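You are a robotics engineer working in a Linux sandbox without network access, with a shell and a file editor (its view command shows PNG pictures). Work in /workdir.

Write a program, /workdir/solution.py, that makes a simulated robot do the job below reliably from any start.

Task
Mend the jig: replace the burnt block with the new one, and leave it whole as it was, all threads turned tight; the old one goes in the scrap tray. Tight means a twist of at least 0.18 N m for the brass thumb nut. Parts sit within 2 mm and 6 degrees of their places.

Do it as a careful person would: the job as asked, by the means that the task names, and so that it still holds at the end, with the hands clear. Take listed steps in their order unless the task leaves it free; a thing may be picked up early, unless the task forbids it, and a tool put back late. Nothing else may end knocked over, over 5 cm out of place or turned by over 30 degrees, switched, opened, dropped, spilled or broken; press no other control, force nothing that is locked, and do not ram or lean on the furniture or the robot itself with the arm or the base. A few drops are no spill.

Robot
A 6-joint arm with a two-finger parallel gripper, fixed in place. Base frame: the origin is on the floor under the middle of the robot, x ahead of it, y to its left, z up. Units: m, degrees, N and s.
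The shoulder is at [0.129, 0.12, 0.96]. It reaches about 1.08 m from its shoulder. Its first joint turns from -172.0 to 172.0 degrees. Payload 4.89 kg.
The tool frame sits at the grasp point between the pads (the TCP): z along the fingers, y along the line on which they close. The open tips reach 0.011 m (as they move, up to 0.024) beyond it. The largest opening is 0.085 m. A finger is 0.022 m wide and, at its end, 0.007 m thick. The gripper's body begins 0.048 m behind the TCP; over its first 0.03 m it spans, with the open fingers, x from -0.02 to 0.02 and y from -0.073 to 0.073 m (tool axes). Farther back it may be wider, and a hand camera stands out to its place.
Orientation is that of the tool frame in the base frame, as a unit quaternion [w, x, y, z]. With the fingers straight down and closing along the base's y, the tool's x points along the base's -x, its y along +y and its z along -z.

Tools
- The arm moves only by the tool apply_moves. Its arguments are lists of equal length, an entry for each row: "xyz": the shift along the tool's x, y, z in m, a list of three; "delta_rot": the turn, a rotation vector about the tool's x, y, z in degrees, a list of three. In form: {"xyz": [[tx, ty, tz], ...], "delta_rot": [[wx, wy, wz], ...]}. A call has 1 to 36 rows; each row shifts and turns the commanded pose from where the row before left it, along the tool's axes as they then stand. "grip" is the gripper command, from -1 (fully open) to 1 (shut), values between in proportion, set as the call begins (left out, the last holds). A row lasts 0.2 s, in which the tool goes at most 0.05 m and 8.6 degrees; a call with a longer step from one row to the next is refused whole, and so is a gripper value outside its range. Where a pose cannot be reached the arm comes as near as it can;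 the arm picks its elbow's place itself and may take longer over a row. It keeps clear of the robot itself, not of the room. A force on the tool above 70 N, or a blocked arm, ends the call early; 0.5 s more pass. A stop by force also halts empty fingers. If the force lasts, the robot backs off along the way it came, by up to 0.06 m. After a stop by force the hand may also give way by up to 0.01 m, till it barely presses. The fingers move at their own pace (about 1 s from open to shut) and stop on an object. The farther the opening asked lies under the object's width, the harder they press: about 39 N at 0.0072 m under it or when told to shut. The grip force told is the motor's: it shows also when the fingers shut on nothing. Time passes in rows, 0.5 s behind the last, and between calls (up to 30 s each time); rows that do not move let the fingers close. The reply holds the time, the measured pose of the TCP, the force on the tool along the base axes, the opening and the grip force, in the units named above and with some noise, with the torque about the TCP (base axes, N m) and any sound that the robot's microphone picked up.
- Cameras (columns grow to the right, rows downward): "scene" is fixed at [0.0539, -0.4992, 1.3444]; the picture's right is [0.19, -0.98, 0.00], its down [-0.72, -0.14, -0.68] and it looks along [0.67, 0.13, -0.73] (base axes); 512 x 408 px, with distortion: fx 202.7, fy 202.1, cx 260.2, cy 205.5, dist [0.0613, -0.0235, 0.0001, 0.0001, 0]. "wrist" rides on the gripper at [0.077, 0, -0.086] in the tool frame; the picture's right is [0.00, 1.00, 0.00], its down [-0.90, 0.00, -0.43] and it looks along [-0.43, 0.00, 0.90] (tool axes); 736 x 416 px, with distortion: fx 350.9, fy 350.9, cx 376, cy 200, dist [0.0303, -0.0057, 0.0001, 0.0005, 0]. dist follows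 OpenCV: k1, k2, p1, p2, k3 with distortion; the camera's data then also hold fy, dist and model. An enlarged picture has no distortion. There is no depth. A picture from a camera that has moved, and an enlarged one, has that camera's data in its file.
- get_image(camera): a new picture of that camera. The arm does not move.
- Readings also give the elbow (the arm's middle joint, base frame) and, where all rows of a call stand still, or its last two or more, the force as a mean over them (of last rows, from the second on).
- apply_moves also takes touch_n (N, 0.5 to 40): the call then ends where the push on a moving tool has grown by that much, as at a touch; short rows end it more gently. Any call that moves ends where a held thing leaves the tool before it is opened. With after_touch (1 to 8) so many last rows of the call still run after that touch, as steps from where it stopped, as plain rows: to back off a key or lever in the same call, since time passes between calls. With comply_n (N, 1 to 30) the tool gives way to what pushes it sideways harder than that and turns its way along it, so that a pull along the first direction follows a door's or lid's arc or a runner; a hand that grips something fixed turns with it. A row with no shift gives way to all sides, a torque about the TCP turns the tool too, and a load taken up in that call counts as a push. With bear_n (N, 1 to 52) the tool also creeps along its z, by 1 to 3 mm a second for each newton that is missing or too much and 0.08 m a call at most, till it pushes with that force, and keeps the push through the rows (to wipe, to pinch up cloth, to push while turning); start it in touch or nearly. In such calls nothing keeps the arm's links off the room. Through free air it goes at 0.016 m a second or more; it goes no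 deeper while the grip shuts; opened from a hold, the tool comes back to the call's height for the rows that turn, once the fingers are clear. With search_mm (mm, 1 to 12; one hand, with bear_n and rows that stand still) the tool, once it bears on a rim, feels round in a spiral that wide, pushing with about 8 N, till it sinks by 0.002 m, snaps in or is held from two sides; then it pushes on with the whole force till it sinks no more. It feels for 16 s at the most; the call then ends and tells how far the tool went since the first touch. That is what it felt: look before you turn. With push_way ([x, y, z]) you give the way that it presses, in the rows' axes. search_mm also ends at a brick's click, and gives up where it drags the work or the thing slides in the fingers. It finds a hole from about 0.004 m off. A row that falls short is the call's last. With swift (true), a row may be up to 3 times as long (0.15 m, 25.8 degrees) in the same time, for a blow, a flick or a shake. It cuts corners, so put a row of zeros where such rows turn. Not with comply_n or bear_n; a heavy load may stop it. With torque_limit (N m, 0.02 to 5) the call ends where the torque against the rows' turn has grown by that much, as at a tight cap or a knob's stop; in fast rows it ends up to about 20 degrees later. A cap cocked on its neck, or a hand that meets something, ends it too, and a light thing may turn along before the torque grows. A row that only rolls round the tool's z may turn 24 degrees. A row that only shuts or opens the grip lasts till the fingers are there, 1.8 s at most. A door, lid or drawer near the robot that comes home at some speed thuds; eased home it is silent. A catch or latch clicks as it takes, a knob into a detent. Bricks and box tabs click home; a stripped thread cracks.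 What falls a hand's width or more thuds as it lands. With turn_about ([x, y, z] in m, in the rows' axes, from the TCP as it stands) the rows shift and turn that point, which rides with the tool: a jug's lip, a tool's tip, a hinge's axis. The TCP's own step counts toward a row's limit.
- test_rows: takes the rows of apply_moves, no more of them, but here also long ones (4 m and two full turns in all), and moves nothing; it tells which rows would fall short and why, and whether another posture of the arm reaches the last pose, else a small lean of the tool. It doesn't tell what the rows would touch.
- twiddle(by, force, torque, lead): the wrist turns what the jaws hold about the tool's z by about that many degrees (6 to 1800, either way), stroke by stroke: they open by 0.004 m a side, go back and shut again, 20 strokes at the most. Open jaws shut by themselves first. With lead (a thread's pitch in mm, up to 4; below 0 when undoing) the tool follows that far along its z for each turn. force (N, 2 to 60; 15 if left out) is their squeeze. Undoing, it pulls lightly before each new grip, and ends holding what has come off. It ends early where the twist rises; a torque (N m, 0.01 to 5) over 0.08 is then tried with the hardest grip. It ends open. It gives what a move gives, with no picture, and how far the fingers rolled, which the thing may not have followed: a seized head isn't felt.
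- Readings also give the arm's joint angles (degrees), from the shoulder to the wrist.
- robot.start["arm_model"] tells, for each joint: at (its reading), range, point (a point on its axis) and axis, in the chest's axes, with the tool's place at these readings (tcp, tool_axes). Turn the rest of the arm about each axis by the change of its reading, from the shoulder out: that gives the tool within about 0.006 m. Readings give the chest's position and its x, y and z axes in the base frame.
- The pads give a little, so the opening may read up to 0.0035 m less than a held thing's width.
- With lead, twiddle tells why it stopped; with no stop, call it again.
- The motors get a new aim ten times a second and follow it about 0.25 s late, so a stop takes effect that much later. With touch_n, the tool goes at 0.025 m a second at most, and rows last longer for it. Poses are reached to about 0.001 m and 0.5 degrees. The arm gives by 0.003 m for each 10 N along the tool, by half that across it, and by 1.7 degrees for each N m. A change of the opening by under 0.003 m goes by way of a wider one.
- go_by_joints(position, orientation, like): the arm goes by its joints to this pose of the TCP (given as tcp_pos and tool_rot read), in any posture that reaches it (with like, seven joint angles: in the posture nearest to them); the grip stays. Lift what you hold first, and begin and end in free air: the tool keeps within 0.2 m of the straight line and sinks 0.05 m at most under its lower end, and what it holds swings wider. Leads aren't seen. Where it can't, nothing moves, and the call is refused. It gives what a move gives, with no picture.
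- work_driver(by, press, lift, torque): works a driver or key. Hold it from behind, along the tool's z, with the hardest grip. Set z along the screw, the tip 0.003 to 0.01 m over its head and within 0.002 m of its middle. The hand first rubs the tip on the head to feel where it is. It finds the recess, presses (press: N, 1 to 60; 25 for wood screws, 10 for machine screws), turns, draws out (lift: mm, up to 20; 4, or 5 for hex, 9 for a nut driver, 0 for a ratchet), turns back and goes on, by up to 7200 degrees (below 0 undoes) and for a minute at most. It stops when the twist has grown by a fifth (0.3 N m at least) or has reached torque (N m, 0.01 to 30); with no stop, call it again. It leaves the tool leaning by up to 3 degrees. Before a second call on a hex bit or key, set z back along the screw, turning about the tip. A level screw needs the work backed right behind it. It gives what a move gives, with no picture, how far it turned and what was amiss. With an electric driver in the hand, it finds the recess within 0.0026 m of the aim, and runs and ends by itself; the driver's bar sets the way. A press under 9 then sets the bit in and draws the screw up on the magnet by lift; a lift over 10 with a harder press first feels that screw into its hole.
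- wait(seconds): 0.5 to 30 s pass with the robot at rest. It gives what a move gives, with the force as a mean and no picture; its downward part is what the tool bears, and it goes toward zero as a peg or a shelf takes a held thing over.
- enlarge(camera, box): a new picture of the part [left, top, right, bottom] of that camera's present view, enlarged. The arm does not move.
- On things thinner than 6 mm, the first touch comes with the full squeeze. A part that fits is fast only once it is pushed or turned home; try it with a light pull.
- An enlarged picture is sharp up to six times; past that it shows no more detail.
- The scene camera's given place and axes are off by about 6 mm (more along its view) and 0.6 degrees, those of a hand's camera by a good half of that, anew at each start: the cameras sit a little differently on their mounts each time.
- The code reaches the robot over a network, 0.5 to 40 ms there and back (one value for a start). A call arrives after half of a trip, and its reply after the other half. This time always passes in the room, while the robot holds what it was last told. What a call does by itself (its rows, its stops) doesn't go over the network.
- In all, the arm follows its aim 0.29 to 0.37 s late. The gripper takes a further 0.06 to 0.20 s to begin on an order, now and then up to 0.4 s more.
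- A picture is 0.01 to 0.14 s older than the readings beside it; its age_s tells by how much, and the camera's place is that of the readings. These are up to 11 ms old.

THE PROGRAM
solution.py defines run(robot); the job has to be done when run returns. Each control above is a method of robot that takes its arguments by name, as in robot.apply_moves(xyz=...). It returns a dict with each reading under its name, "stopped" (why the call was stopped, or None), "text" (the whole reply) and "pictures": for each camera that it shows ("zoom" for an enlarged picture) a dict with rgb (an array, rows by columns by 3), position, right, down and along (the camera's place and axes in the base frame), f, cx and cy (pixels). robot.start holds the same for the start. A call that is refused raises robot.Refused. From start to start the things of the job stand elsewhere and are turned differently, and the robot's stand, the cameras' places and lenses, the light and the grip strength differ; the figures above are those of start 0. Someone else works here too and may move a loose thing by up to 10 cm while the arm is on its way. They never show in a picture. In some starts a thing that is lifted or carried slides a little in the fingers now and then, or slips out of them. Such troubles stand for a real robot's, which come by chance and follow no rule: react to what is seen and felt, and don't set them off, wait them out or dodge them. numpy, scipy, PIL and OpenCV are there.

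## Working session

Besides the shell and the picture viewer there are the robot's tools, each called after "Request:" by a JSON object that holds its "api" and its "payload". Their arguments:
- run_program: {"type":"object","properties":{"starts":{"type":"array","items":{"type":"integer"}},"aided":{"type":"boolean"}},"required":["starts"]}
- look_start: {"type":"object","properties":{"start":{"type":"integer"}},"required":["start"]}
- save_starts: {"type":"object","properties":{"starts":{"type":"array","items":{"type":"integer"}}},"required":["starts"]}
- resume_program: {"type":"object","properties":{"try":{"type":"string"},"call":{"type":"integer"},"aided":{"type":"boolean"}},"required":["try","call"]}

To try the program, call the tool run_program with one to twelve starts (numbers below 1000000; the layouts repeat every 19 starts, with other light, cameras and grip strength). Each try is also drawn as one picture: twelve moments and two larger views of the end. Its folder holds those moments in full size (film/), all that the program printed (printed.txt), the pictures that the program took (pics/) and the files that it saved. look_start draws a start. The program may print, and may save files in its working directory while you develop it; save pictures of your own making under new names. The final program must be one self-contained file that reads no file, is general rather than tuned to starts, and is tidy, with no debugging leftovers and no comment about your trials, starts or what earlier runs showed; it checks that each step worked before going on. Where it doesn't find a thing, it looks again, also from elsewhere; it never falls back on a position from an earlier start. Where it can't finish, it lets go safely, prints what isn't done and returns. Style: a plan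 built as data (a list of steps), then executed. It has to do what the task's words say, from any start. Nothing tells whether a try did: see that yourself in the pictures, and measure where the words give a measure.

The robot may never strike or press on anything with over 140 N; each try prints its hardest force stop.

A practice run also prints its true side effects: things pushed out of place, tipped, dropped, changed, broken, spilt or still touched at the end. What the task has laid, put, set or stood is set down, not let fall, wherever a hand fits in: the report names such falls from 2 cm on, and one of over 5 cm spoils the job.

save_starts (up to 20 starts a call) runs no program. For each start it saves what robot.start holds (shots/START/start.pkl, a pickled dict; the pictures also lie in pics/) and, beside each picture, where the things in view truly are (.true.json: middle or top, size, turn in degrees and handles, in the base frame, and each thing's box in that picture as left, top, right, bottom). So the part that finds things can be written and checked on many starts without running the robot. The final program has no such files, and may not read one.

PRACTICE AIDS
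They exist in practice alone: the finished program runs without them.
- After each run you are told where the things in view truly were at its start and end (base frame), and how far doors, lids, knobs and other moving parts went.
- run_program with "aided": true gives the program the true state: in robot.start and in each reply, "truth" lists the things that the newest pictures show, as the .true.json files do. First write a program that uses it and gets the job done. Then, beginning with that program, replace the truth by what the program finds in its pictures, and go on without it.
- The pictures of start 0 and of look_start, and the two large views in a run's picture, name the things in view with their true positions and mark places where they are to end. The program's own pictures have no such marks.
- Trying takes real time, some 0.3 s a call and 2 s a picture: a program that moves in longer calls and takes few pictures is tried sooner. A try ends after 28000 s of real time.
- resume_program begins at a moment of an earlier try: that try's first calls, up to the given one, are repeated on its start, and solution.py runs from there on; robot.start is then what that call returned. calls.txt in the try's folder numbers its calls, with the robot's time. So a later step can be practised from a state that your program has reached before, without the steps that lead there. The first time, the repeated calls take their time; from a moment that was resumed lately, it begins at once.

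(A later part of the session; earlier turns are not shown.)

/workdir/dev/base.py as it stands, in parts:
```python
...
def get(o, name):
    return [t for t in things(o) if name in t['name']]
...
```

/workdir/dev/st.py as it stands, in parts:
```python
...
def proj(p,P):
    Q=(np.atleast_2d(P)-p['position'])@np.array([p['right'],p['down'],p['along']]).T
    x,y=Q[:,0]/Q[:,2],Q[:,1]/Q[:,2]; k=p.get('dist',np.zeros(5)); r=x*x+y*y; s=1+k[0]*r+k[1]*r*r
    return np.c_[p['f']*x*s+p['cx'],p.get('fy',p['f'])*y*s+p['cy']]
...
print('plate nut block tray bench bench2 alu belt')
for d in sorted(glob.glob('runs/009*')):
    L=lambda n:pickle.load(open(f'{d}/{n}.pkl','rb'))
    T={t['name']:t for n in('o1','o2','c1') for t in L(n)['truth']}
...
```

View /tmp/a.png

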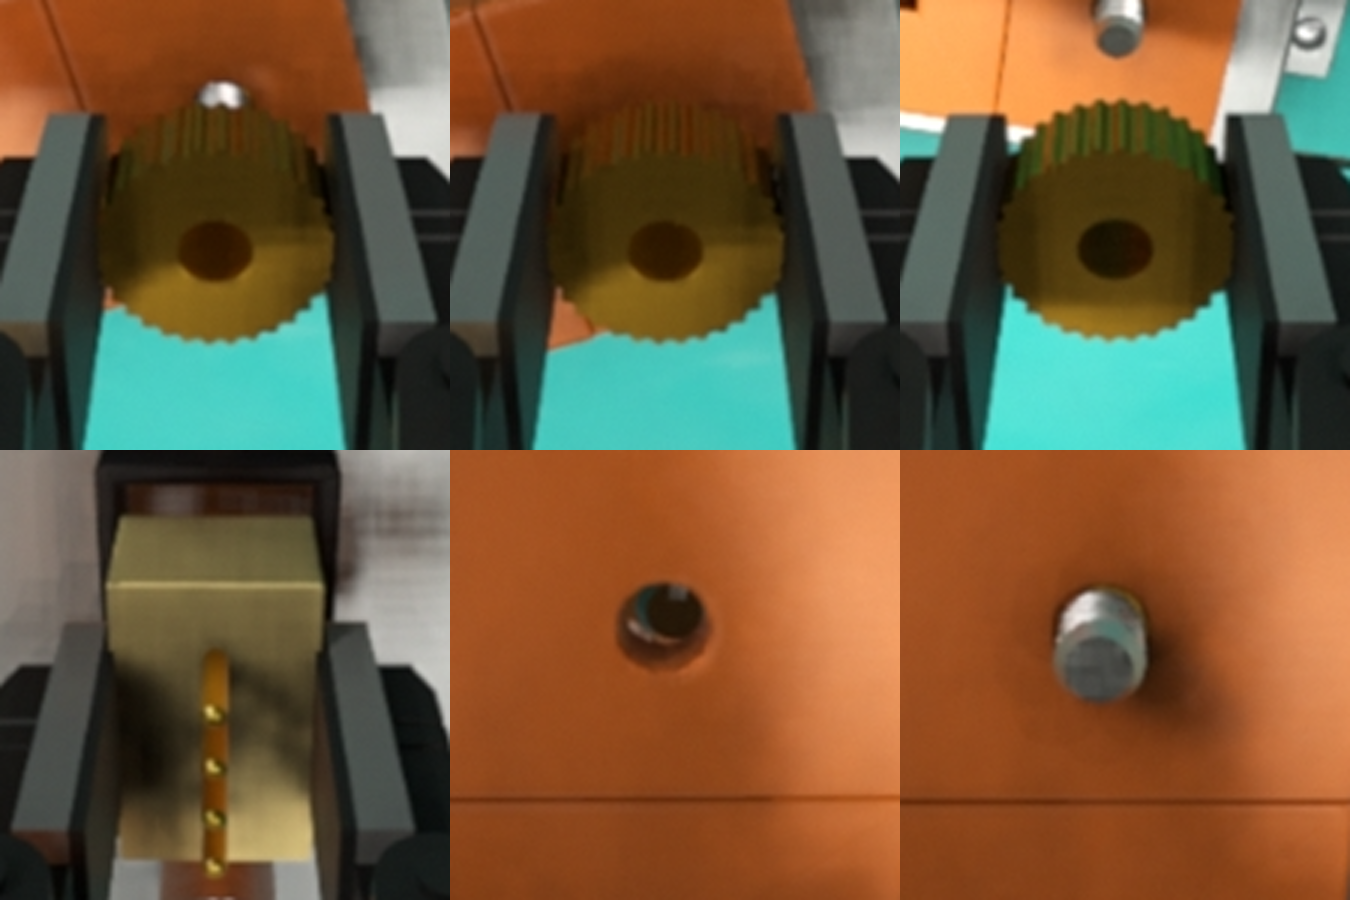

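```bash
mkdir -p /workdir/src; cd /workdir; cat > src/10_geometry.py <<'E'
# ---------------------------------------------------------------- geometry

UP = np.array([0.0, 0.0, 1.0])


def frame(position, rotation=np.eye(3)):
    pose = np.eye(4)
    pose[:3, :3], pose[:3, 3] = rotation, position
    return pose


def turn(axis, degrees):
    return Rotation.from_euler(axis, degrees, degrees=True).as_matrix()


def level(position, yaw):
    return frame(position, turn('z', yaw))


def carry_points(pose, points):
    return np.asarray(points, float) @ pose[:3, :3].T + pose[:3, 3]


def nudged(pose, change):
    """The pose shifted (mm) and turned (degrees) along its own axes."""
    return pose @ frame(change[:3] * MM, Rotation.from_rotvec(change[3:], degrees=True).as_matrix())


def yaw_of(rotation):
    return math.degrees(math.atan2(rotation[1, 0], rotation[0, 0]))


def tilt_of(pose):
    """Degrees between the pose's z and the vertical, whichever end is up."""
    return math.degrees(math.acos(min(1.0, abs(pose[2, 2]))))


def nearest_angle(angle, to, period=360.0):
    return to + (angle - to + period / 2) % period - period / 2


def way(yaw):
    return turn('z', yaw)[:, 0]


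def fingers_down(heading, pitch=0.0):
    """Tool rotation with the camera's side towards the heading; a pitch below 0 lowers the camera."""
    return turn('z', heading) @ turn('x', 180) @ turn('y', pitch)


def tip_reach(opening):
    """How far the finger tips lie beyond the TCP."""
    return float(np.interp(opening, TIP_OPENINGS, TIP_REACHES))


def apart(a, b):
    return float(np.linalg.norm(np.asarray(a)[:2] - np.asarray(b)[:2]))


# ---------------------------------------------------------------- shapes
# A shape has corners, whose hull is its outline, and edges(eye): rows of a point on a visible edge,
# the edge's direction and the direction from there into a visible face of the part.

def box_corners(size, centre=(0, 0, 0)):
    return np.array(list(itertools.product((-0.5, 0.5), repeat=3))) * size + centre


def circle(radius, z, x=0.0, count=36):
    angle = np.arange(count) * 2 * np.pi / count
    radial = np.c_[np.cos(angle), np.sin(angle), np.zeros(count)]
    return radial * radius + (x, 0, z), np.cross(UP, radial), radial


def line_edge(start, end, inward, spacing=0.002):
    start, end = np.array(start, float), np.array(end, float)
    length = np.linalg.norm(end - start)
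    share = np.linspace(0.0015, length - 0.0015, max(3, int(length / spacing))) / length
    return np.hstack([start + share[:, None] * (end - start),
                      np.tile(np.r_[(end - start) / length, inward], (len(share), 1))])


def box_edges(size, eye, creases):
    half, axes, rows = np.array(size) / 2, np.eye(3), []
    for a, b in itertools.combinations(range(3), 2):
        run = axes[3 - a - b] * half
        for sa, sb in itertools.product((-1, 1), repeat=2):
            seen_a, seen_b = sa * eye[a] > half[a], sb * eye[b] > half[b]
            if seen_a != seen_b or (seen_a and creases):
                middle = (sa * axes[a] + sb * axes[b]) * half
                rows.append(line_edge(middle - run, middle + run, -sb * axes[b] if seen_a else -sa * axes[a]))
    return np.vstack(rows)


def rectangle_edges(length, width, z, inward):
    """The rim of a level rectangle; the part's face lies inside it (1) or around it (-1)."""
    x, y = length / 2, width / 2
    return np.vstack([line_edge((-x, s * y, z), (x, s * y, z), (0, -s * inward, 0)) for s in (-1, 1)] +
                     [line_edge((s * x, -y, z), (s * x, y, z), (-s * inward, 0, 0)) for s in (-1, 1)])


class Plate:
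    height = PLATE_SIZE[2]
    colour = 'orange'
    corners = box_corners(PLATE_SIZE)

    @staticmethod
    def edges(eye):
        top = math.copysign(PLATE_SIZE[2] / 2, eye[2])
        return np.vstack([box_edges(PLATE_SIZE, eye, False), rectangle_edges(*PLATE_WINDOW, top, -1)])


class ClampedPlate(Plate):
    corners = np.vstack([Plate.corners] + [circle(NUT_RADIUS, PLATE_SIZE[2] / 2 + NUT_HEIGHT, side * STUD_OFFSET)[0]
                                           for side in (-1, 1)])

    @staticmethod
    def edges(eye):
        rows = Plate.edges(eye)
        for side, height in itertools.product((-1, 1), np.linspace(0, NUT_HEIGHT, 5) + PLATE_SIZE[2] / 2):
            share = (height - rows[:, 2:3]) / (eye[2] - rows[:, 2:3])
            crossing = rows[:, :2] + share * (eye[:2] - rows[:, :2])
            rows = rows[np.linalg.norm(crossing - (side * STUD_OFFSET, 0), axis=1) > NUT_RADIUS + 0.002]
        return rows


class Block:
    height = BLOCK_SIZE[2]
    colour = 'cream'
    corners = np.vstack([box_corners(BLOCK_SIZE), box_corners(PINS_SIZE, (0, 0, (BLOCK_SIZE[2] + PINS_SIZE[2]) / 2))])

    @staticmethod
    def edges(eye):
        return box_edges(BLOCK_SIZE, eye, True)


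class BurntBlock(Block):
    colour = 'brown'


class Nut:
    height = NUT_HEIGHT
    colour = 'brass'
    corners = np.vstack([circle(NUT_RADIUS, side * NUT_HEIGHT / 2)[0] for side in (-1, 1)])

    @staticmethod
    def edges(eye):
        top = math.copysign(NUT_HEIGHT / 2, eye[2])
        rows = []
        for radius, z, inward in ((KNURL_RADIUS, top, -1), (KNURL_RADIUS, -top, -1), (NUT_BORE, top, 1)):
            points, along, radial = circle(radius, z, count=48 if inward < 0 else 24)
            facing = np.sum(radial * (eye - points), axis=1) > 0
            if z == top:
                keep = ~facing if inward < 0 else slice(None)
                rows.append(np.hstack([points, along, radial * inward])[keep])
            else:
                rows.append(np.hstack([points, along, -radial])[facing])
        return np.vstack(rows)


class Tray:
    height = TRAY_SIZE[2]
    colour = 'red'
    corners = np.vstack([box_corners((TRAY_SIZE[0] - a, TRAY_SIZE[1] - b, 0), (0, 0, TRAY_SIZE[2] / 2))
                         for a, b in ((0.008, 0), (0, 0.008))] + [box_corners(np.array(TRAY_SIZE) - (0.014, 0.014, 0))])


E
cat > src/20_vision.py <<'E'
# ---------------------------------------------------------------- pictures

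class View:
    """A picture with its camera; `mount` corrects the camera's given place."""

    def __init__(self, picture, tool=None, opening=0.0, mount=np.eye(4)):
        self.rgb = np.asarray(picture['rgb'], np.float32)
        left, _, right = np.linalg.svd(np.array([picture['right'], picture['down'], picture['along']], float).T)
        self.given = frame(picture['position'], left @ right)
        self.pose = self.given @ mount
        self.focal = np.array([picture['f'], picture.get('fy', picture['f'])], float)
        self.centre = np.array([picture['cx'], picture['cy']], float)
        self.lens = np.array(picture.get('dist', np.zeros(5)), float)
        self.size = np.array(self.rgb.shape[1::-1])
        self.tool, self.opening = tool, opening
        self.smooth = cv2.GaussianBlur(self.rgb, (0, 0), 0.8)
        self.hue, self.saturation, self.value = cv2.split(cv2.cvtColor(self.smooth / 255, cv2.COLOR_RGB2HSV))

    @property
    def eye(self):
        return self.pose[:3, 3]

    def bend(self, flat):
        k1, k2, p1, p2, k3 = self.lens
        x, y = flat[..., 0], flat[..., 1]
        r2 = np.minimum(x * x + y * y, 3.0)
        scale = 1 + r2 * (k1 + r2 * (k2 + r2 * k3))
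        return np.stack([x * scale + 2 * p1 * x * y + p2 * (r2 + 2 * x * x),
                         y * scale + p1 * (r2 + 2 * y * y) + 2 * p2 * x * y], -1)

    def project(self, points, camera=None):
        camera = self.pose if camera is None else camera
        local = (np.asarray(points, float) - camera[:3, 3]) @ camera[:3, :3]
        flat = np.clip(local[..., :2] / np.maximum(local[..., 2:], 1e-4), -8, 8)
        return self.bend(flat) * self.focal + self.centre

    def on_level(self, pixels, z):
        """Where the pixels' rays meet the height z."""
        bent = (np.asarray(pixels, float) - self.centre) / self.focal
        flat = bent.copy()
        for _ in range(6):
            flat += bent - self.bend(flat)
        rays = np.concatenate([flat, np.ones_like(flat[..., :1])], -1) @ self.pose[:3, :3].T
        return self.eye + rays * (z - self.eye[2]) / np.minimum(rays[..., 2:], -1e-3)

    @staticmethod
    def sample(image, pixels):
        pixels = np.asarray(pixels, np.float32)
        return cv2.remap(image.astype(np.float32), pixels[..., 0], pixels[..., 1], cv2.INTER_LINEAR)

    def clear(self, margin=0.003):
        """The pixels that neither the fingers nor the picture's border cover."""
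        mask = np.zeros(self.rgb.shape[:2], np.uint8)
        mask[3:-3, 3:-3] = 1
        if self.tool is not None:
            inner, tip = self.opening / 2 - margin, tip_reach(self.opening) + margin
            spans = (((-0.012, 0.012), (inner, inner + 0.018), (-0.03, tip)),
                     ((-0.016, 0.016), (inner, inner + 0.03), (-0.04, tip - 0.033)),
                     ((-0.021, 0.021), (inner, 0.08), (-0.06, tip - 0.052)),
                     ((-0.021, 0.021), (0, 0.08), (-0.07, -0.046)))
            for span, side in itertools.product(spans, (-1, 1)):
                corners = np.array(list(itertools.product(*span))) * (1, side, 1)
                pixels = self.project(carry_points(self.tool, corners))
                cv2.fillConvexPoly(mask, cv2.convexHull(np.round(pixels).astype(np.int32)), 0)
        return mask > 0

    def painted(self, colour):
        (first, last), (palest, richest), darkest = COLOURS[colour]
        return (((self.hue - first) % 360 < last - first) & (self.saturation > palest) &
                (self.saturation <= richest) & (self.value > darkest))

    def patches(self, mask, smallest=12):
        """The mask's connected patches, largest first, each as its pixels."""
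        count, labels, stats, _ = cv2.connectedComponentsWithStats(mask.astype(np.uint8))
        order = sorted(range(1, count), key=lambda k: -stats[k, cv2.CC_STAT_AREA])
        return [np.argwhere(labels == k)[:, ::-1] for k in order[:25] if stats[k, cv2.CC_STAT_AREA] >= smallest]


OUTLINE_WAYS = circle(1.0, 0.0, count=32)[0][:, :2]


def fit_outline(shape, pose, sightings, leeway):
    """Fit the shape's outline to patches, given as (view, pixels). Returns the pose and the misfit in mm.

    `leeway` is how far the pose may be off along and about its own axes (mm, degrees).
    Where a patch runs into the fingers or the border, the shape may reach beyond it."""
    leeway, bounds = np.array(leeway, float), []
    for view, pixels in sightings:
        spread = pixels @ OUTLINE_WAYS.T
        outermost = pixels[spread.argmax(0)]
        free = cv2.erode(view.clear().astype(np.uint8), np.ones((5, 5), np.uint8))
        scale = np.linalg.norm(pose[:3, 3] - view.eye) / view.focal[0] / MM
        bounds.append((view, spread.max(0), free[outermost[:, 1], outermost[:, 0]] == 0, scale))

    def misfits(change):
        corners, parts = carry_points(nudged(pose, change * leeway), shape.corners), []
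        for view, extent, cut, scale in bounds:
            beyond = ((view.project(corners) @ OUTLINE_WAYS.T).max(0) - extent) * scale
            parts.append(np.where(cut & (beyond > 0), 0.02 * beyond, beyond))
        return np.concatenate(parts)

    best = least_squares(lambda change: np.r_[misfits(change), change], np.zeros(6), loss='soft_l1', max_nfev=40).x
    return nudged(pose, best * leeway), float(np.mean(np.abs(misfits(best))))


def find_edges(view, shape, pose, reach):
    """Seek the shape's edges within `reach` pixels. Returns model points, normals, pixels and the number sought."""
    rows = shape.edges(carry_points(np.linalg.inv(pose), view.eye))
    points = rows[:, :3]
    pixels, ahead, inside = (view.project(carry_points(pose, points + step))
                             for step in (0, 1e-4 * rows[:, 3:6], 1e-4 * rows[:, 6:]))
    along = (ahead - pixels) / (np.linalg.norm(ahead - pixels, axis=1, keepdims=True) + 1e-12)
    normal = along[:, ::-1] * (1, -1)
    normal *= np.where(np.sum(normal * (inside - pixels), axis=1, keepdims=True) > 0, -1, 1)
    steps = np.arange(-reach - 1, reach + 1.1, 0.5)
    track = pixels[:, None] + steps[:, None] * normal[:, None]
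    profile = sum(view.sample(view.smooth, track + side * along[:, None]) for side in (-1, 0, 1)) / 3
    slope = np.linalg.norm(profile[:, 2:] - profile[:, :-2], axis=2)
    track, steps = track[:, 1:-1], steps[1:-1]
    own = view.sample(view.painted(shape.colour), track - 2.5 * normal[:, None])
    peak = np.zeros_like(slope, bool)
    peak[:, 1:-1] = (slope[:, 1:-1] >= slope[:, :-2]) & (slope[:, 1:-1] > slope[:, 2:])
    score = np.sqrt(slope) * peak * (own > 0.5) * np.exp(-0.5 * (steps / reach) ** 2)
    index, best = np.arange(len(points)), np.clip(score.argmax(1), 1, len(steps) - 2)
    before, at, after = (slope[index, best + k] for k in (-1, 0, 1))
    offset = steps[best] + 0.25 * np.clip((after - before) / np.maximum(2 * at - before - after, 1e-6), -1, 1)
    visible = view.sample(view.clear(0.001), pixels[None])[0] > 0.99
    found = visible & (score[index, best] > 0) & (at > 4)
    return points[found], normal[found], (pixels + offset[:, None] * normal)[found], int(visible.sum())


def fit_edges(shape, pose, views, leeway, mount_leeway=None, reaches=(6, 4, 2.5, 2)):
    """Fit the shape's edges in the views; with `mount_leeway`, the camera's mount as well.

    Returns the pose, the share of the visible edges that agree with it, and the mount."""
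    mount = np.linalg.inv(views[0].given) @ views[0].pose
    leeway = np.array(list(leeway) + list(mount_leeway or ()), float)
    change = np.zeros(len(leeway))

    def unpack(values):
        values = values * leeway
        return nudged(pose, values[:6]), nudged(mount, values[6:]) if mount_leeway else mount

    def misfits(values):
        trial, trial_mount = unpack(values)
        return np.concatenate([
            np.sum((view.project(carry_points(trial, points), view.given @ trial_mount) - pixels) * normal, axis=1)
            for view, (points, normal, pixels, _) in zip(views, edges)])

    for reach in reaches:
        fitted, fitted_mount = unpack(change)
        for view in views:
            view.pose = view.given @ fitted_mount
        edges = [find_edges(view, shape, fitted, reach) for view in views]
        softness = reach / 4
        for _ in range(3):
            weight = 1 / np.sqrt(1 + (misfits(change) / softness) ** 2) * 0.6
            change = least_squares(lambda values: np.r_[misfits(values) * weight, values], change, max_nfev=4).x
    fitted, fitted_mount = unpack(change)
    return fitted, float(np.sum(np.abs(misfits(change)) < 1.2) / max(20, sum(e[3] for e in edges))), fitted_mount


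E
cat > src/00_head.py <<'E'
"""Mend the test jig: swap its burnt contact block for the new one and clamp it again."""
import itertools
import math

import cv2
import numpy as np
from scipy.optimize import least_squares
from scipy.spatial.transform import Rotation

MM = 0.001

# The parts (m).
PLATE_SIZE = (0.136, 0.052, 0.010)
PLATE_WINDOW = (0.030, 0.012)
BLOCK_SIZE = (0.040, 0.024, 0.018)
PINS_SIZE = (0.024, 0.003, 0.0115)
TRAY_SIZE = (0.130, 0.110, 0.030)
NUT_RADIUS, KNURL_RADIUS, NUT_BORE, NUT_HEIGHT = 0.014, 0.0137, 0.0043, 0.015
STUD_OFFSET = 0.048

# The gripper (m).
FULL_OPENING = 0.085
TIP_OPENINGS = (0.028, 0.036, 0.052, 0.060, 0.085)
TIP_REACHES = (0.0237, 0.0232, 0.0203, 0.0188, 0.0109)

# Colours: hue range (degrees), saturation range, least brightness.
COLOURS = {
    'orange': ((12, 38), (0.45, 1.0), 0.12),
    'warm': ((12, 75), (0.45, 1.0), 0.12),
    'cream': ((28, 110), (0.16, 1.0), 0.12),
    'brass': ((26, 135), (0.55, 1.0), 0.05),
    'brown': ((5, 50), (0.2, 1.0), 0.05),
    'red': ((-20, 11), (0.4, 1.0), 0.12),
}


E
cat > dev/tv.py <<'E'
import pickle,glob,time,sys
exec(''.join(open(f).read() for f in ['src/00_head.py','src/10_geometry.py','src/20_vision.py']))
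np.set_printoptions(precision=2,suppress=True,linewidth=200)
def load(d,n,mount=np.eye(4)):
    p=pickle.load(open(f'{d}/{n}.pkl','rb')); v=View(p,frame(p['tcp'],p['R']) if 'tcp' in p else None,p.get('width',0),mount); v.truth=p.get('truth'); return v
def draw(v,shape,pose,s=2):
    im=v.rgb[:,:,::-1].astype(np.uint8).copy(); m=~v.clear(); im[m]=(im[m]*0.7+(60,0,60)).astype(np.uint8)
    im=cv2.resize(im,None,fx=s,fy=s,interpolation=cv2.INTER_CUBIC)
    pts=shape.edges(carry_points(np.linalg.inv(pose),v.eye))[:,:3] if hasattr(shape,'edges') else shape.corners
    for q in v.project(carry_points(pose,pts)): cv2.circle(im,tuple(((q+.5)*s-.5).round().astype(int).tolist()),1,(255,0,0),-1)
    return im
def mvec(m): return np.r_[m[:3,3]*1000,Rotation.from_matrix(m[:3,:3]).as_rotvec(degrees=True)]
def calib(d,names=('c1','c2','c3','c4','c5')):
    V=[load(d,n) for n in names]
    t=[t for t in V[0].truth if 'plate' in t['name']][0]; T=level(t['centre'],t['yaw'])
    pose,q,m=fit_edges(ClampedPlate,nudged(T,np.array([1,1,1,0,0,1.])),V,(20,20,20,.05,.05,10),(5,5,5,.6,.6,.6),reaches=(20,14,8,5,3,2,2))
    return V,T,pose,q,m
if __name__=='__main__':
  for d in sorted(glob.glob('runs/009*')):
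    t0=time.process_time(); V,T,pose,q,m=calib(d)
    print(d[14:].ljust(2),'err',mvec(np.linalg.inv(T)@pose),'q %.2f'%q,'mount',mvec(m),'%.1fs'%(time.process_time()-t0))
    if d.endswith('t10'): cv2.imwrite('/tmp/a.png',np.vstack([np.hstack([draw(v,ClampedPlate,pose)[:,250:1250] for v in V[i:i+2]]) for i in (0,2)]))
E
python3 dev/tv.py
```

```text
0  err [-0.51 -0.32  0.36 -0.    0.01  0.02] q 0.98 mount [-1.17  1.39 -2.94 -0.09  0.28 -0.14] 2.9s
1  err [-0.3   0.67 -1.92  0.01  0.01 -0.03] q 0.99 mount [ 1.84 -2.21  0.1  -0.15  0.23 -0.26] 3.2s
10 err [-0.75 -0.31  0.29 -0.    0.01 -0.38] q 0.88 mount [ -3.01   3.54 -13.09   0.    -0.06   0.59] 3.2s
11 err [-0.25 -0.27  1.24 -0.01 -0.    0.48] q 0.96 mount [-0.85  3.01  0.26 -0.19  1.04 -0.05] 3.6s
14 err [-0.11  0.35  0.49 -0.    0.    0.2 ] q 0.95 mount [ 1.16  4.56 -6.16 -0.06 -0.1   0.06] 3.7s
15 err [ 0.46 -0.35  0.81 -0.   -0.   -0.07] q 0.95 mount [-0.89 -0.87 -3.41 -0.37  0.15  0.19] 3.4s
17 err [ 0.39  0.74  0.09 -0.   -0.   -0.05] q 0.96 mount [ 2.61 -1.05  0.11 -0.12  0.    0.43] 3.6s
3  err [-0.47 -0.17 -1.4   0.   -0.    0.55] q 0.98 mount [-3.29 -2.05  3.57 -0.18 -0.16 -0.25] 3.3s
4  err [-0.93  0.04  1.5   0.01  0.01 -0.03] q 0.90 mount [ 3.29 -0.83 -0.51 -0.36  0.23 -0.01] 3.3s
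6  err [-0.82 -0.58 -0.36 -0.    0.01  0.18] q 1.00 mount [-0.12  1.61 -2.29 -0.26 -0.08 -0.29] 3.4s
7  err [-0.02  0.36 -0.13  0.   -0.    0.52] q 0.98 mount [ 3.97 -2.61 -1.31 -0.48  0.22 -0.19] 3.8s
9  err [ 0.33  0.39 -0.12  0.    0.02 -0.57] q 0.98 mount [ 0.07 -1.29 -3.51 -0.09  0.23  0.11] 3.1s
```

View /tmp/a.png

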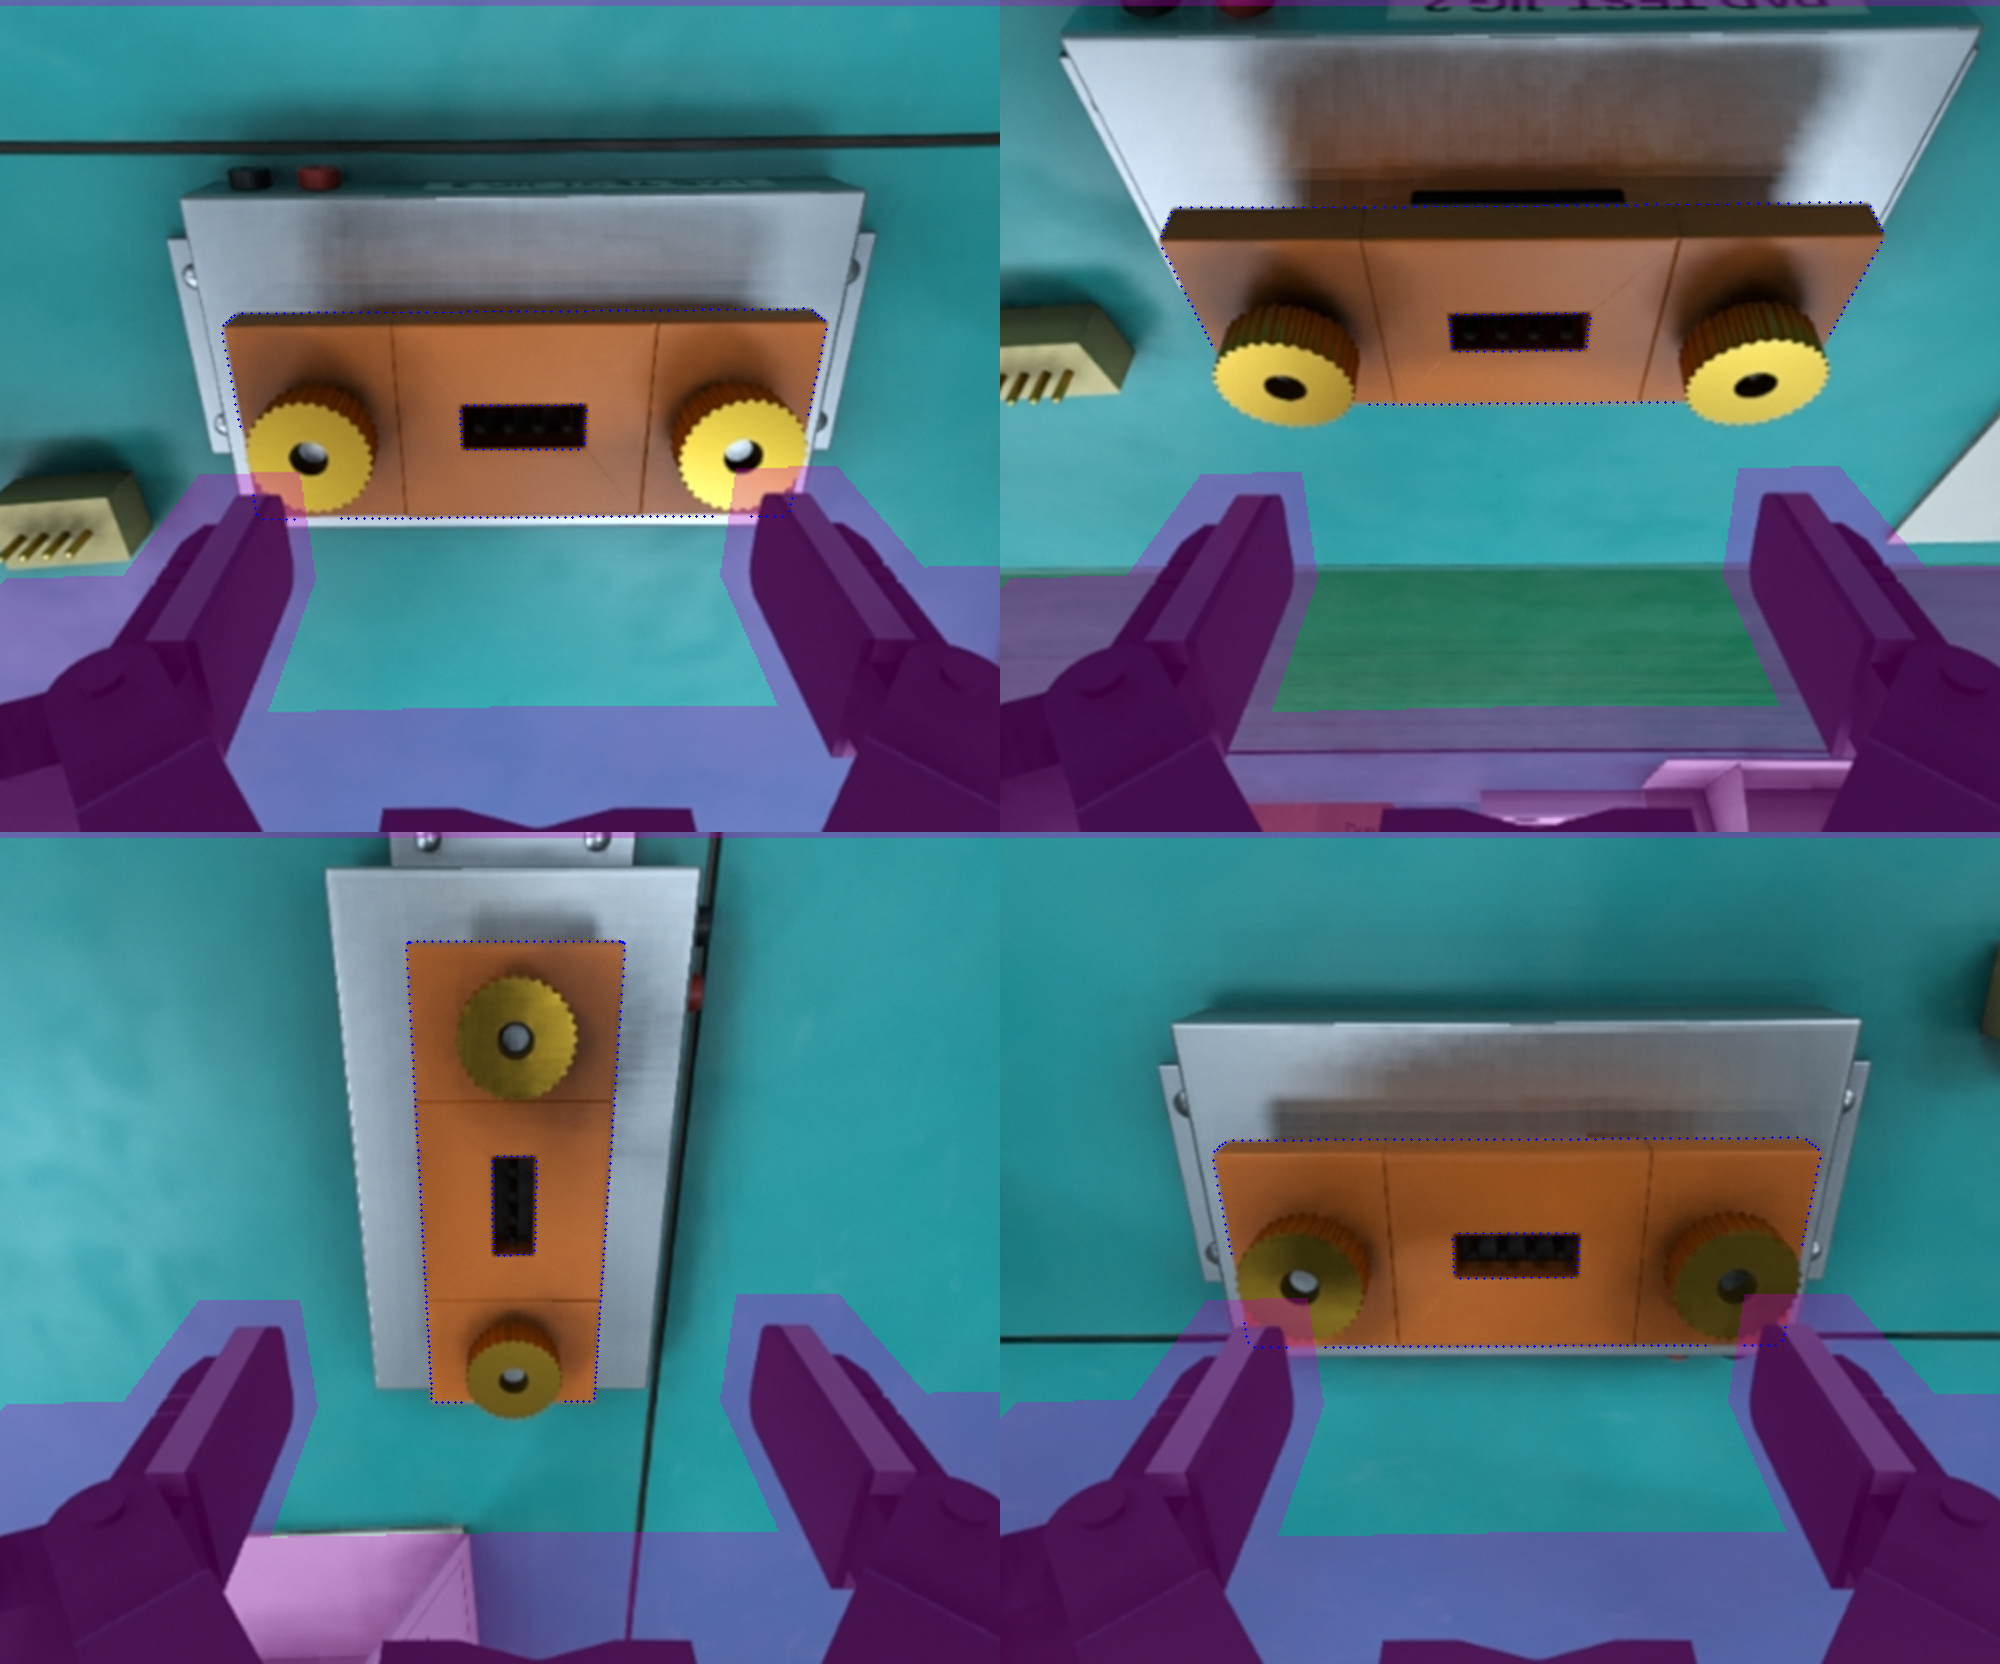

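```bash
cd /workdir; ls; ls dev src runs | head -100; cat src/00_head.py src/10_geometry.py
```

```text
dev
pics
runs
shots
solution.py
src
start0
dev:
base.py
e1.py
e2.py
e3.py
e4.py
e5.py
e6.py
e7.py
mont.py
st.py
tv.py

runs:
002_start1
003_start13
004_start13
005_start13
006_start13
007_start13
008_start4
009_start0
009_start1
009_start10
009_start11
009_start14
009_start15
009_start17
009_start3
009_start4
009_start6
009_start7
009_start9

src:
00_head.py
10_geometry.py
20_vision.py
"""Mend the test jig: swap its burnt contact block for the new one and clamp it again."""
import itertools
import math

import cv2
import numpy as np
from scipy.optimize import least_squares
from scipy.spatial.transform import Rotation

MM = 0.001

# The parts (m).
PLATE_SIZE = (0.136, 0.052, 0.010)
PLATE_WINDOW = (0.030, 0.012)
BLOCK_SIZE = (0.040, 0.024, 0.018)
PINS_SIZE = (0.024, 0.003, 0.0115)
TRAY_SIZE = (0.130, 0.110, 0.030)
NUT_RADIUS, KNURL_RADIUS, NUT_BORE, NUT_HEIGHT = 0.014, 0.0137, 0.0043, 0.015
STUD_OFFSET = 0.048

# The gripper (m).
FULL_OPENING = 0.085
TIP_OPENINGS = (0.028, 0.036, 0.052, 0.060, 0.085)
TIP_REACHES = (0.0237, 0.0232, 0.0203, 0.0188, 0.0109)

# Colours: hue range (degrees), saturation range, least brightness.
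COLOURS = {
    'orange': ((12, 38), (0.45, 1.0), 0.12),
    'warm': ((12, 75), (0.45, 1.0), 0.12),
    'cream': ((28, 110), (0.16, 1.0), 0.12),
    'brass': ((26, 135), (0.55, 1.0), 0.05),
    'brown': ((5, 50), (0.2, 1.0), 0.05),
    'red': ((-20, 11), (0.4, 1.0), 0.12),
}


# ---------------------------------------------------------------- geometry

UP = np.array([0.0, 0.0, 1.0])


def frame(position, rotation=np.eye(3)):
    pose = np.eye(4)
    pose[:3, :3], pose[:3, 3] = rotation, position
    return pose


def turn(axis, degrees):
    return Rotation.from_euler(axis, degrees, degrees=True).as_matrix()


def level(position, yaw):
    return frame(position, turn('z', yaw))


def carry_points(pose, points):
    return np.asarray(points, float) @ pose[:3, :3].T + pose[:3, 3]


def nudged(pose, change):
    """The pose shifted (mm) and turned (degrees) along its own axes."""
    return pose @ frame(change[:3] * MM, Rotation.from_rotvec(change[3:], degrees=True).as_matrix())


def yaw_of(rotation):
    return math.degrees(math.atan2(rotation[1, 0], rotation[0, 0]))


def tilt_of(pose):
    """Degrees between the pose's z and the vertical, whichever end is up."""
    return math.degrees(math.acos(min(1.0, abs(pose[2, 2]))))


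def nearest_angle(angle, to, period=360.0):
    return to + (angle - to + period / 2) % period - period / 2


def way(yaw):
    return turn('z', yaw)[:, 0]


def fingers_down(heading, pitch=0.0):
    """Tool rotation with the camera's side towards the heading; a pitch below 0 lowers the camera."""
    return turn('z', heading) @ turn('x', 180) @ turn('y', pitch)


def tip_reach(opening):
    """How far the finger tips lie beyond the TCP."""
    return float(np.interp(opening, TIP_OPENINGS, TIP_REACHES))


def apart(a, b):
    return float(np.linalg.norm(np.asarray(a)[:2] - np.asarray(b)[:2]))


# ---------------------------------------------------------------- shapes
# A shape has corners, whose hull is its outline, and edges(eye): rows of a point on a visible edge,
# the edge's direction and the direction from there into a visible face of the part.

def box_corners(size, centre=(0, 0, 0)):
    return np.array(list(itertools.product((-0.5, 0.5), repeat=3))) * size + centre


def circle(radius, z, x=0.0, count=36):
    angle = np.arange(count) * 2 * np.pi / count
    radial = np.c_[np.cos(angle), np.sin(angle), np.zeros(count)]
    return radial * radius + (x, 0, z), np.cross(UP, radial), radial


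def line_edge(start, end, inward, spacing=0.002):
    start, end = np.array(start, float), np.array(end, float)
    length = np.linalg.norm(end - start)
    share = np.linspace(0.0015, length - 0.0015, max(3, int(length / spacing))) / length
    return np.hstack([start + share[:, None] * (end - start),
                      np.tile(np.r_[(end - start) / length, inward], (len(share), 1))])


def box_edges(size, eye, creases):
    half, axes, rows = np.array(size) / 2, np.eye(3), []
    for a, b in itertools.combinations(range(3), 2):
        run = axes[3 - a - b] * half
        for sa, sb in itertools.product((-1, 1), repeat=2):
            seen_a, seen_b = sa * eye[a] > half[a], sb * eye[b] > half[b]
            if seen_a != seen_b or (seen_a and creases):
                middle = (sa * axes[a] + sb * axes[b]) * half
                rows.append(line_edge(middle - run, middle + run, -sb * axes[b] if seen_a else -sa * axes[a]))
    return np.vstack(rows)


def rectangle_edges(length, width, z, inward):
    """The rim of a level rectangle; the part's face lies inside it (1) or around it (-1)."""
    x, y = length / 2, width / 2
    return np.vstack([line_edge((-x, s * y, z), (x, s * y, z), (0, -s * inward, 0)) for s in (-1, 1)] +
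                     [line_edge((s * x, -y, z), (s * x, y, z), (-s * inward, 0, 0)) for s in (-1, 1)])


class Plate:
    height = PLATE_SIZE[2]
    colour = 'orange'
    corners = box_corners(PLATE_SIZE)

    @staticmethod
    def edges(eye):
        top = math.copysign(PLATE_SIZE[2] / 2, eye[2])
        return np.vstack([box_edges(PLATE_SIZE, eye, False), rectangle_edges(*PLATE_WINDOW, top, -1)])


class ClampedPlate(Plate):
    corners = np.vstack([Plate.corners] + [circle(NUT_RADIUS, PLATE_SIZE[2] / 2 + NUT_HEIGHT, side * STUD_OFFSET)[0]
                                           for side in (-1, 1)])

    @staticmethod
    def edges(eye):
        rows = Plate.edges(eye)
        for side, height in itertools.product((-1, 1), np.linspace(0, NUT_HEIGHT, 5) + PLATE_SIZE[2] / 2):
            share = (height - rows[:, 2:3]) / (eye[2] - rows[:, 2:3])
            crossing = rows[:, :2] + share * (eye[:2] - rows[:, :2])
            rows = rows[np.linalg.norm(crossing - (side * STUD_OFFSET, 0), axis=1) > NUT_RADIUS + 0.002]
        return rows


class Block:
    height = BLOCK_SIZE[2]
    colour = 'cream'
    corners = np.vstack([box_corners(BLOCK_SIZE), box_corners(PINS_SIZE, (0, 0, (BLOCK_SIZE[2] + PINS_SIZE[2]) / 2))])

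    @staticmethod
    def edges(eye):
        return box_edges(BLOCK_SIZE, eye, True)


class BurntBlock(Block):
    colour = 'brown'


class Nut:
    height = NUT_HEIGHT
    colour = 'brass'
    corners = np.vstack([circle(NUT_RADIUS, side * NUT_HEIGHT / 2)[0] for side in (-1, 1)])

    @staticmethod
    def edges(eye):
        top = math.copysign(NUT_HEIGHT / 2, eye[2])
        rows = []
        for radius, z, inward in ((KNURL_RADIUS, top, -1), (KNURL_RADIUS, -top, -1), (NUT_BORE, top, 1)):
            points, along, radial = circle(radius, z, count=48 if inward < 0 else 24)
            facing = np.sum(radial * (eye - points), axis=1) > 0
            if z == top:
                keep = ~facing if inward < 0 else slice(None)
                rows.append(np.hstack([points, along, radial * inward])[keep])
            else:
                rows.append(np.hstack([points, along, -radial])[facing])
        return np.vstack(rows)


class Tray:
    height = TRAY_SIZE[2]
    colour = 'red'
    corners = np.vstack([box_corners((TRAY_SIZE[0] - a, TRAY_SIZE[1] - b, 0), (0, 0, TRAY_SIZE[2] / 2))
                         for a, b in ((0.008, 0), (0, 0.008))] + [box_corners(np.array(TRAY_SIZE) - (0.014, 0.014, 0))])
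```

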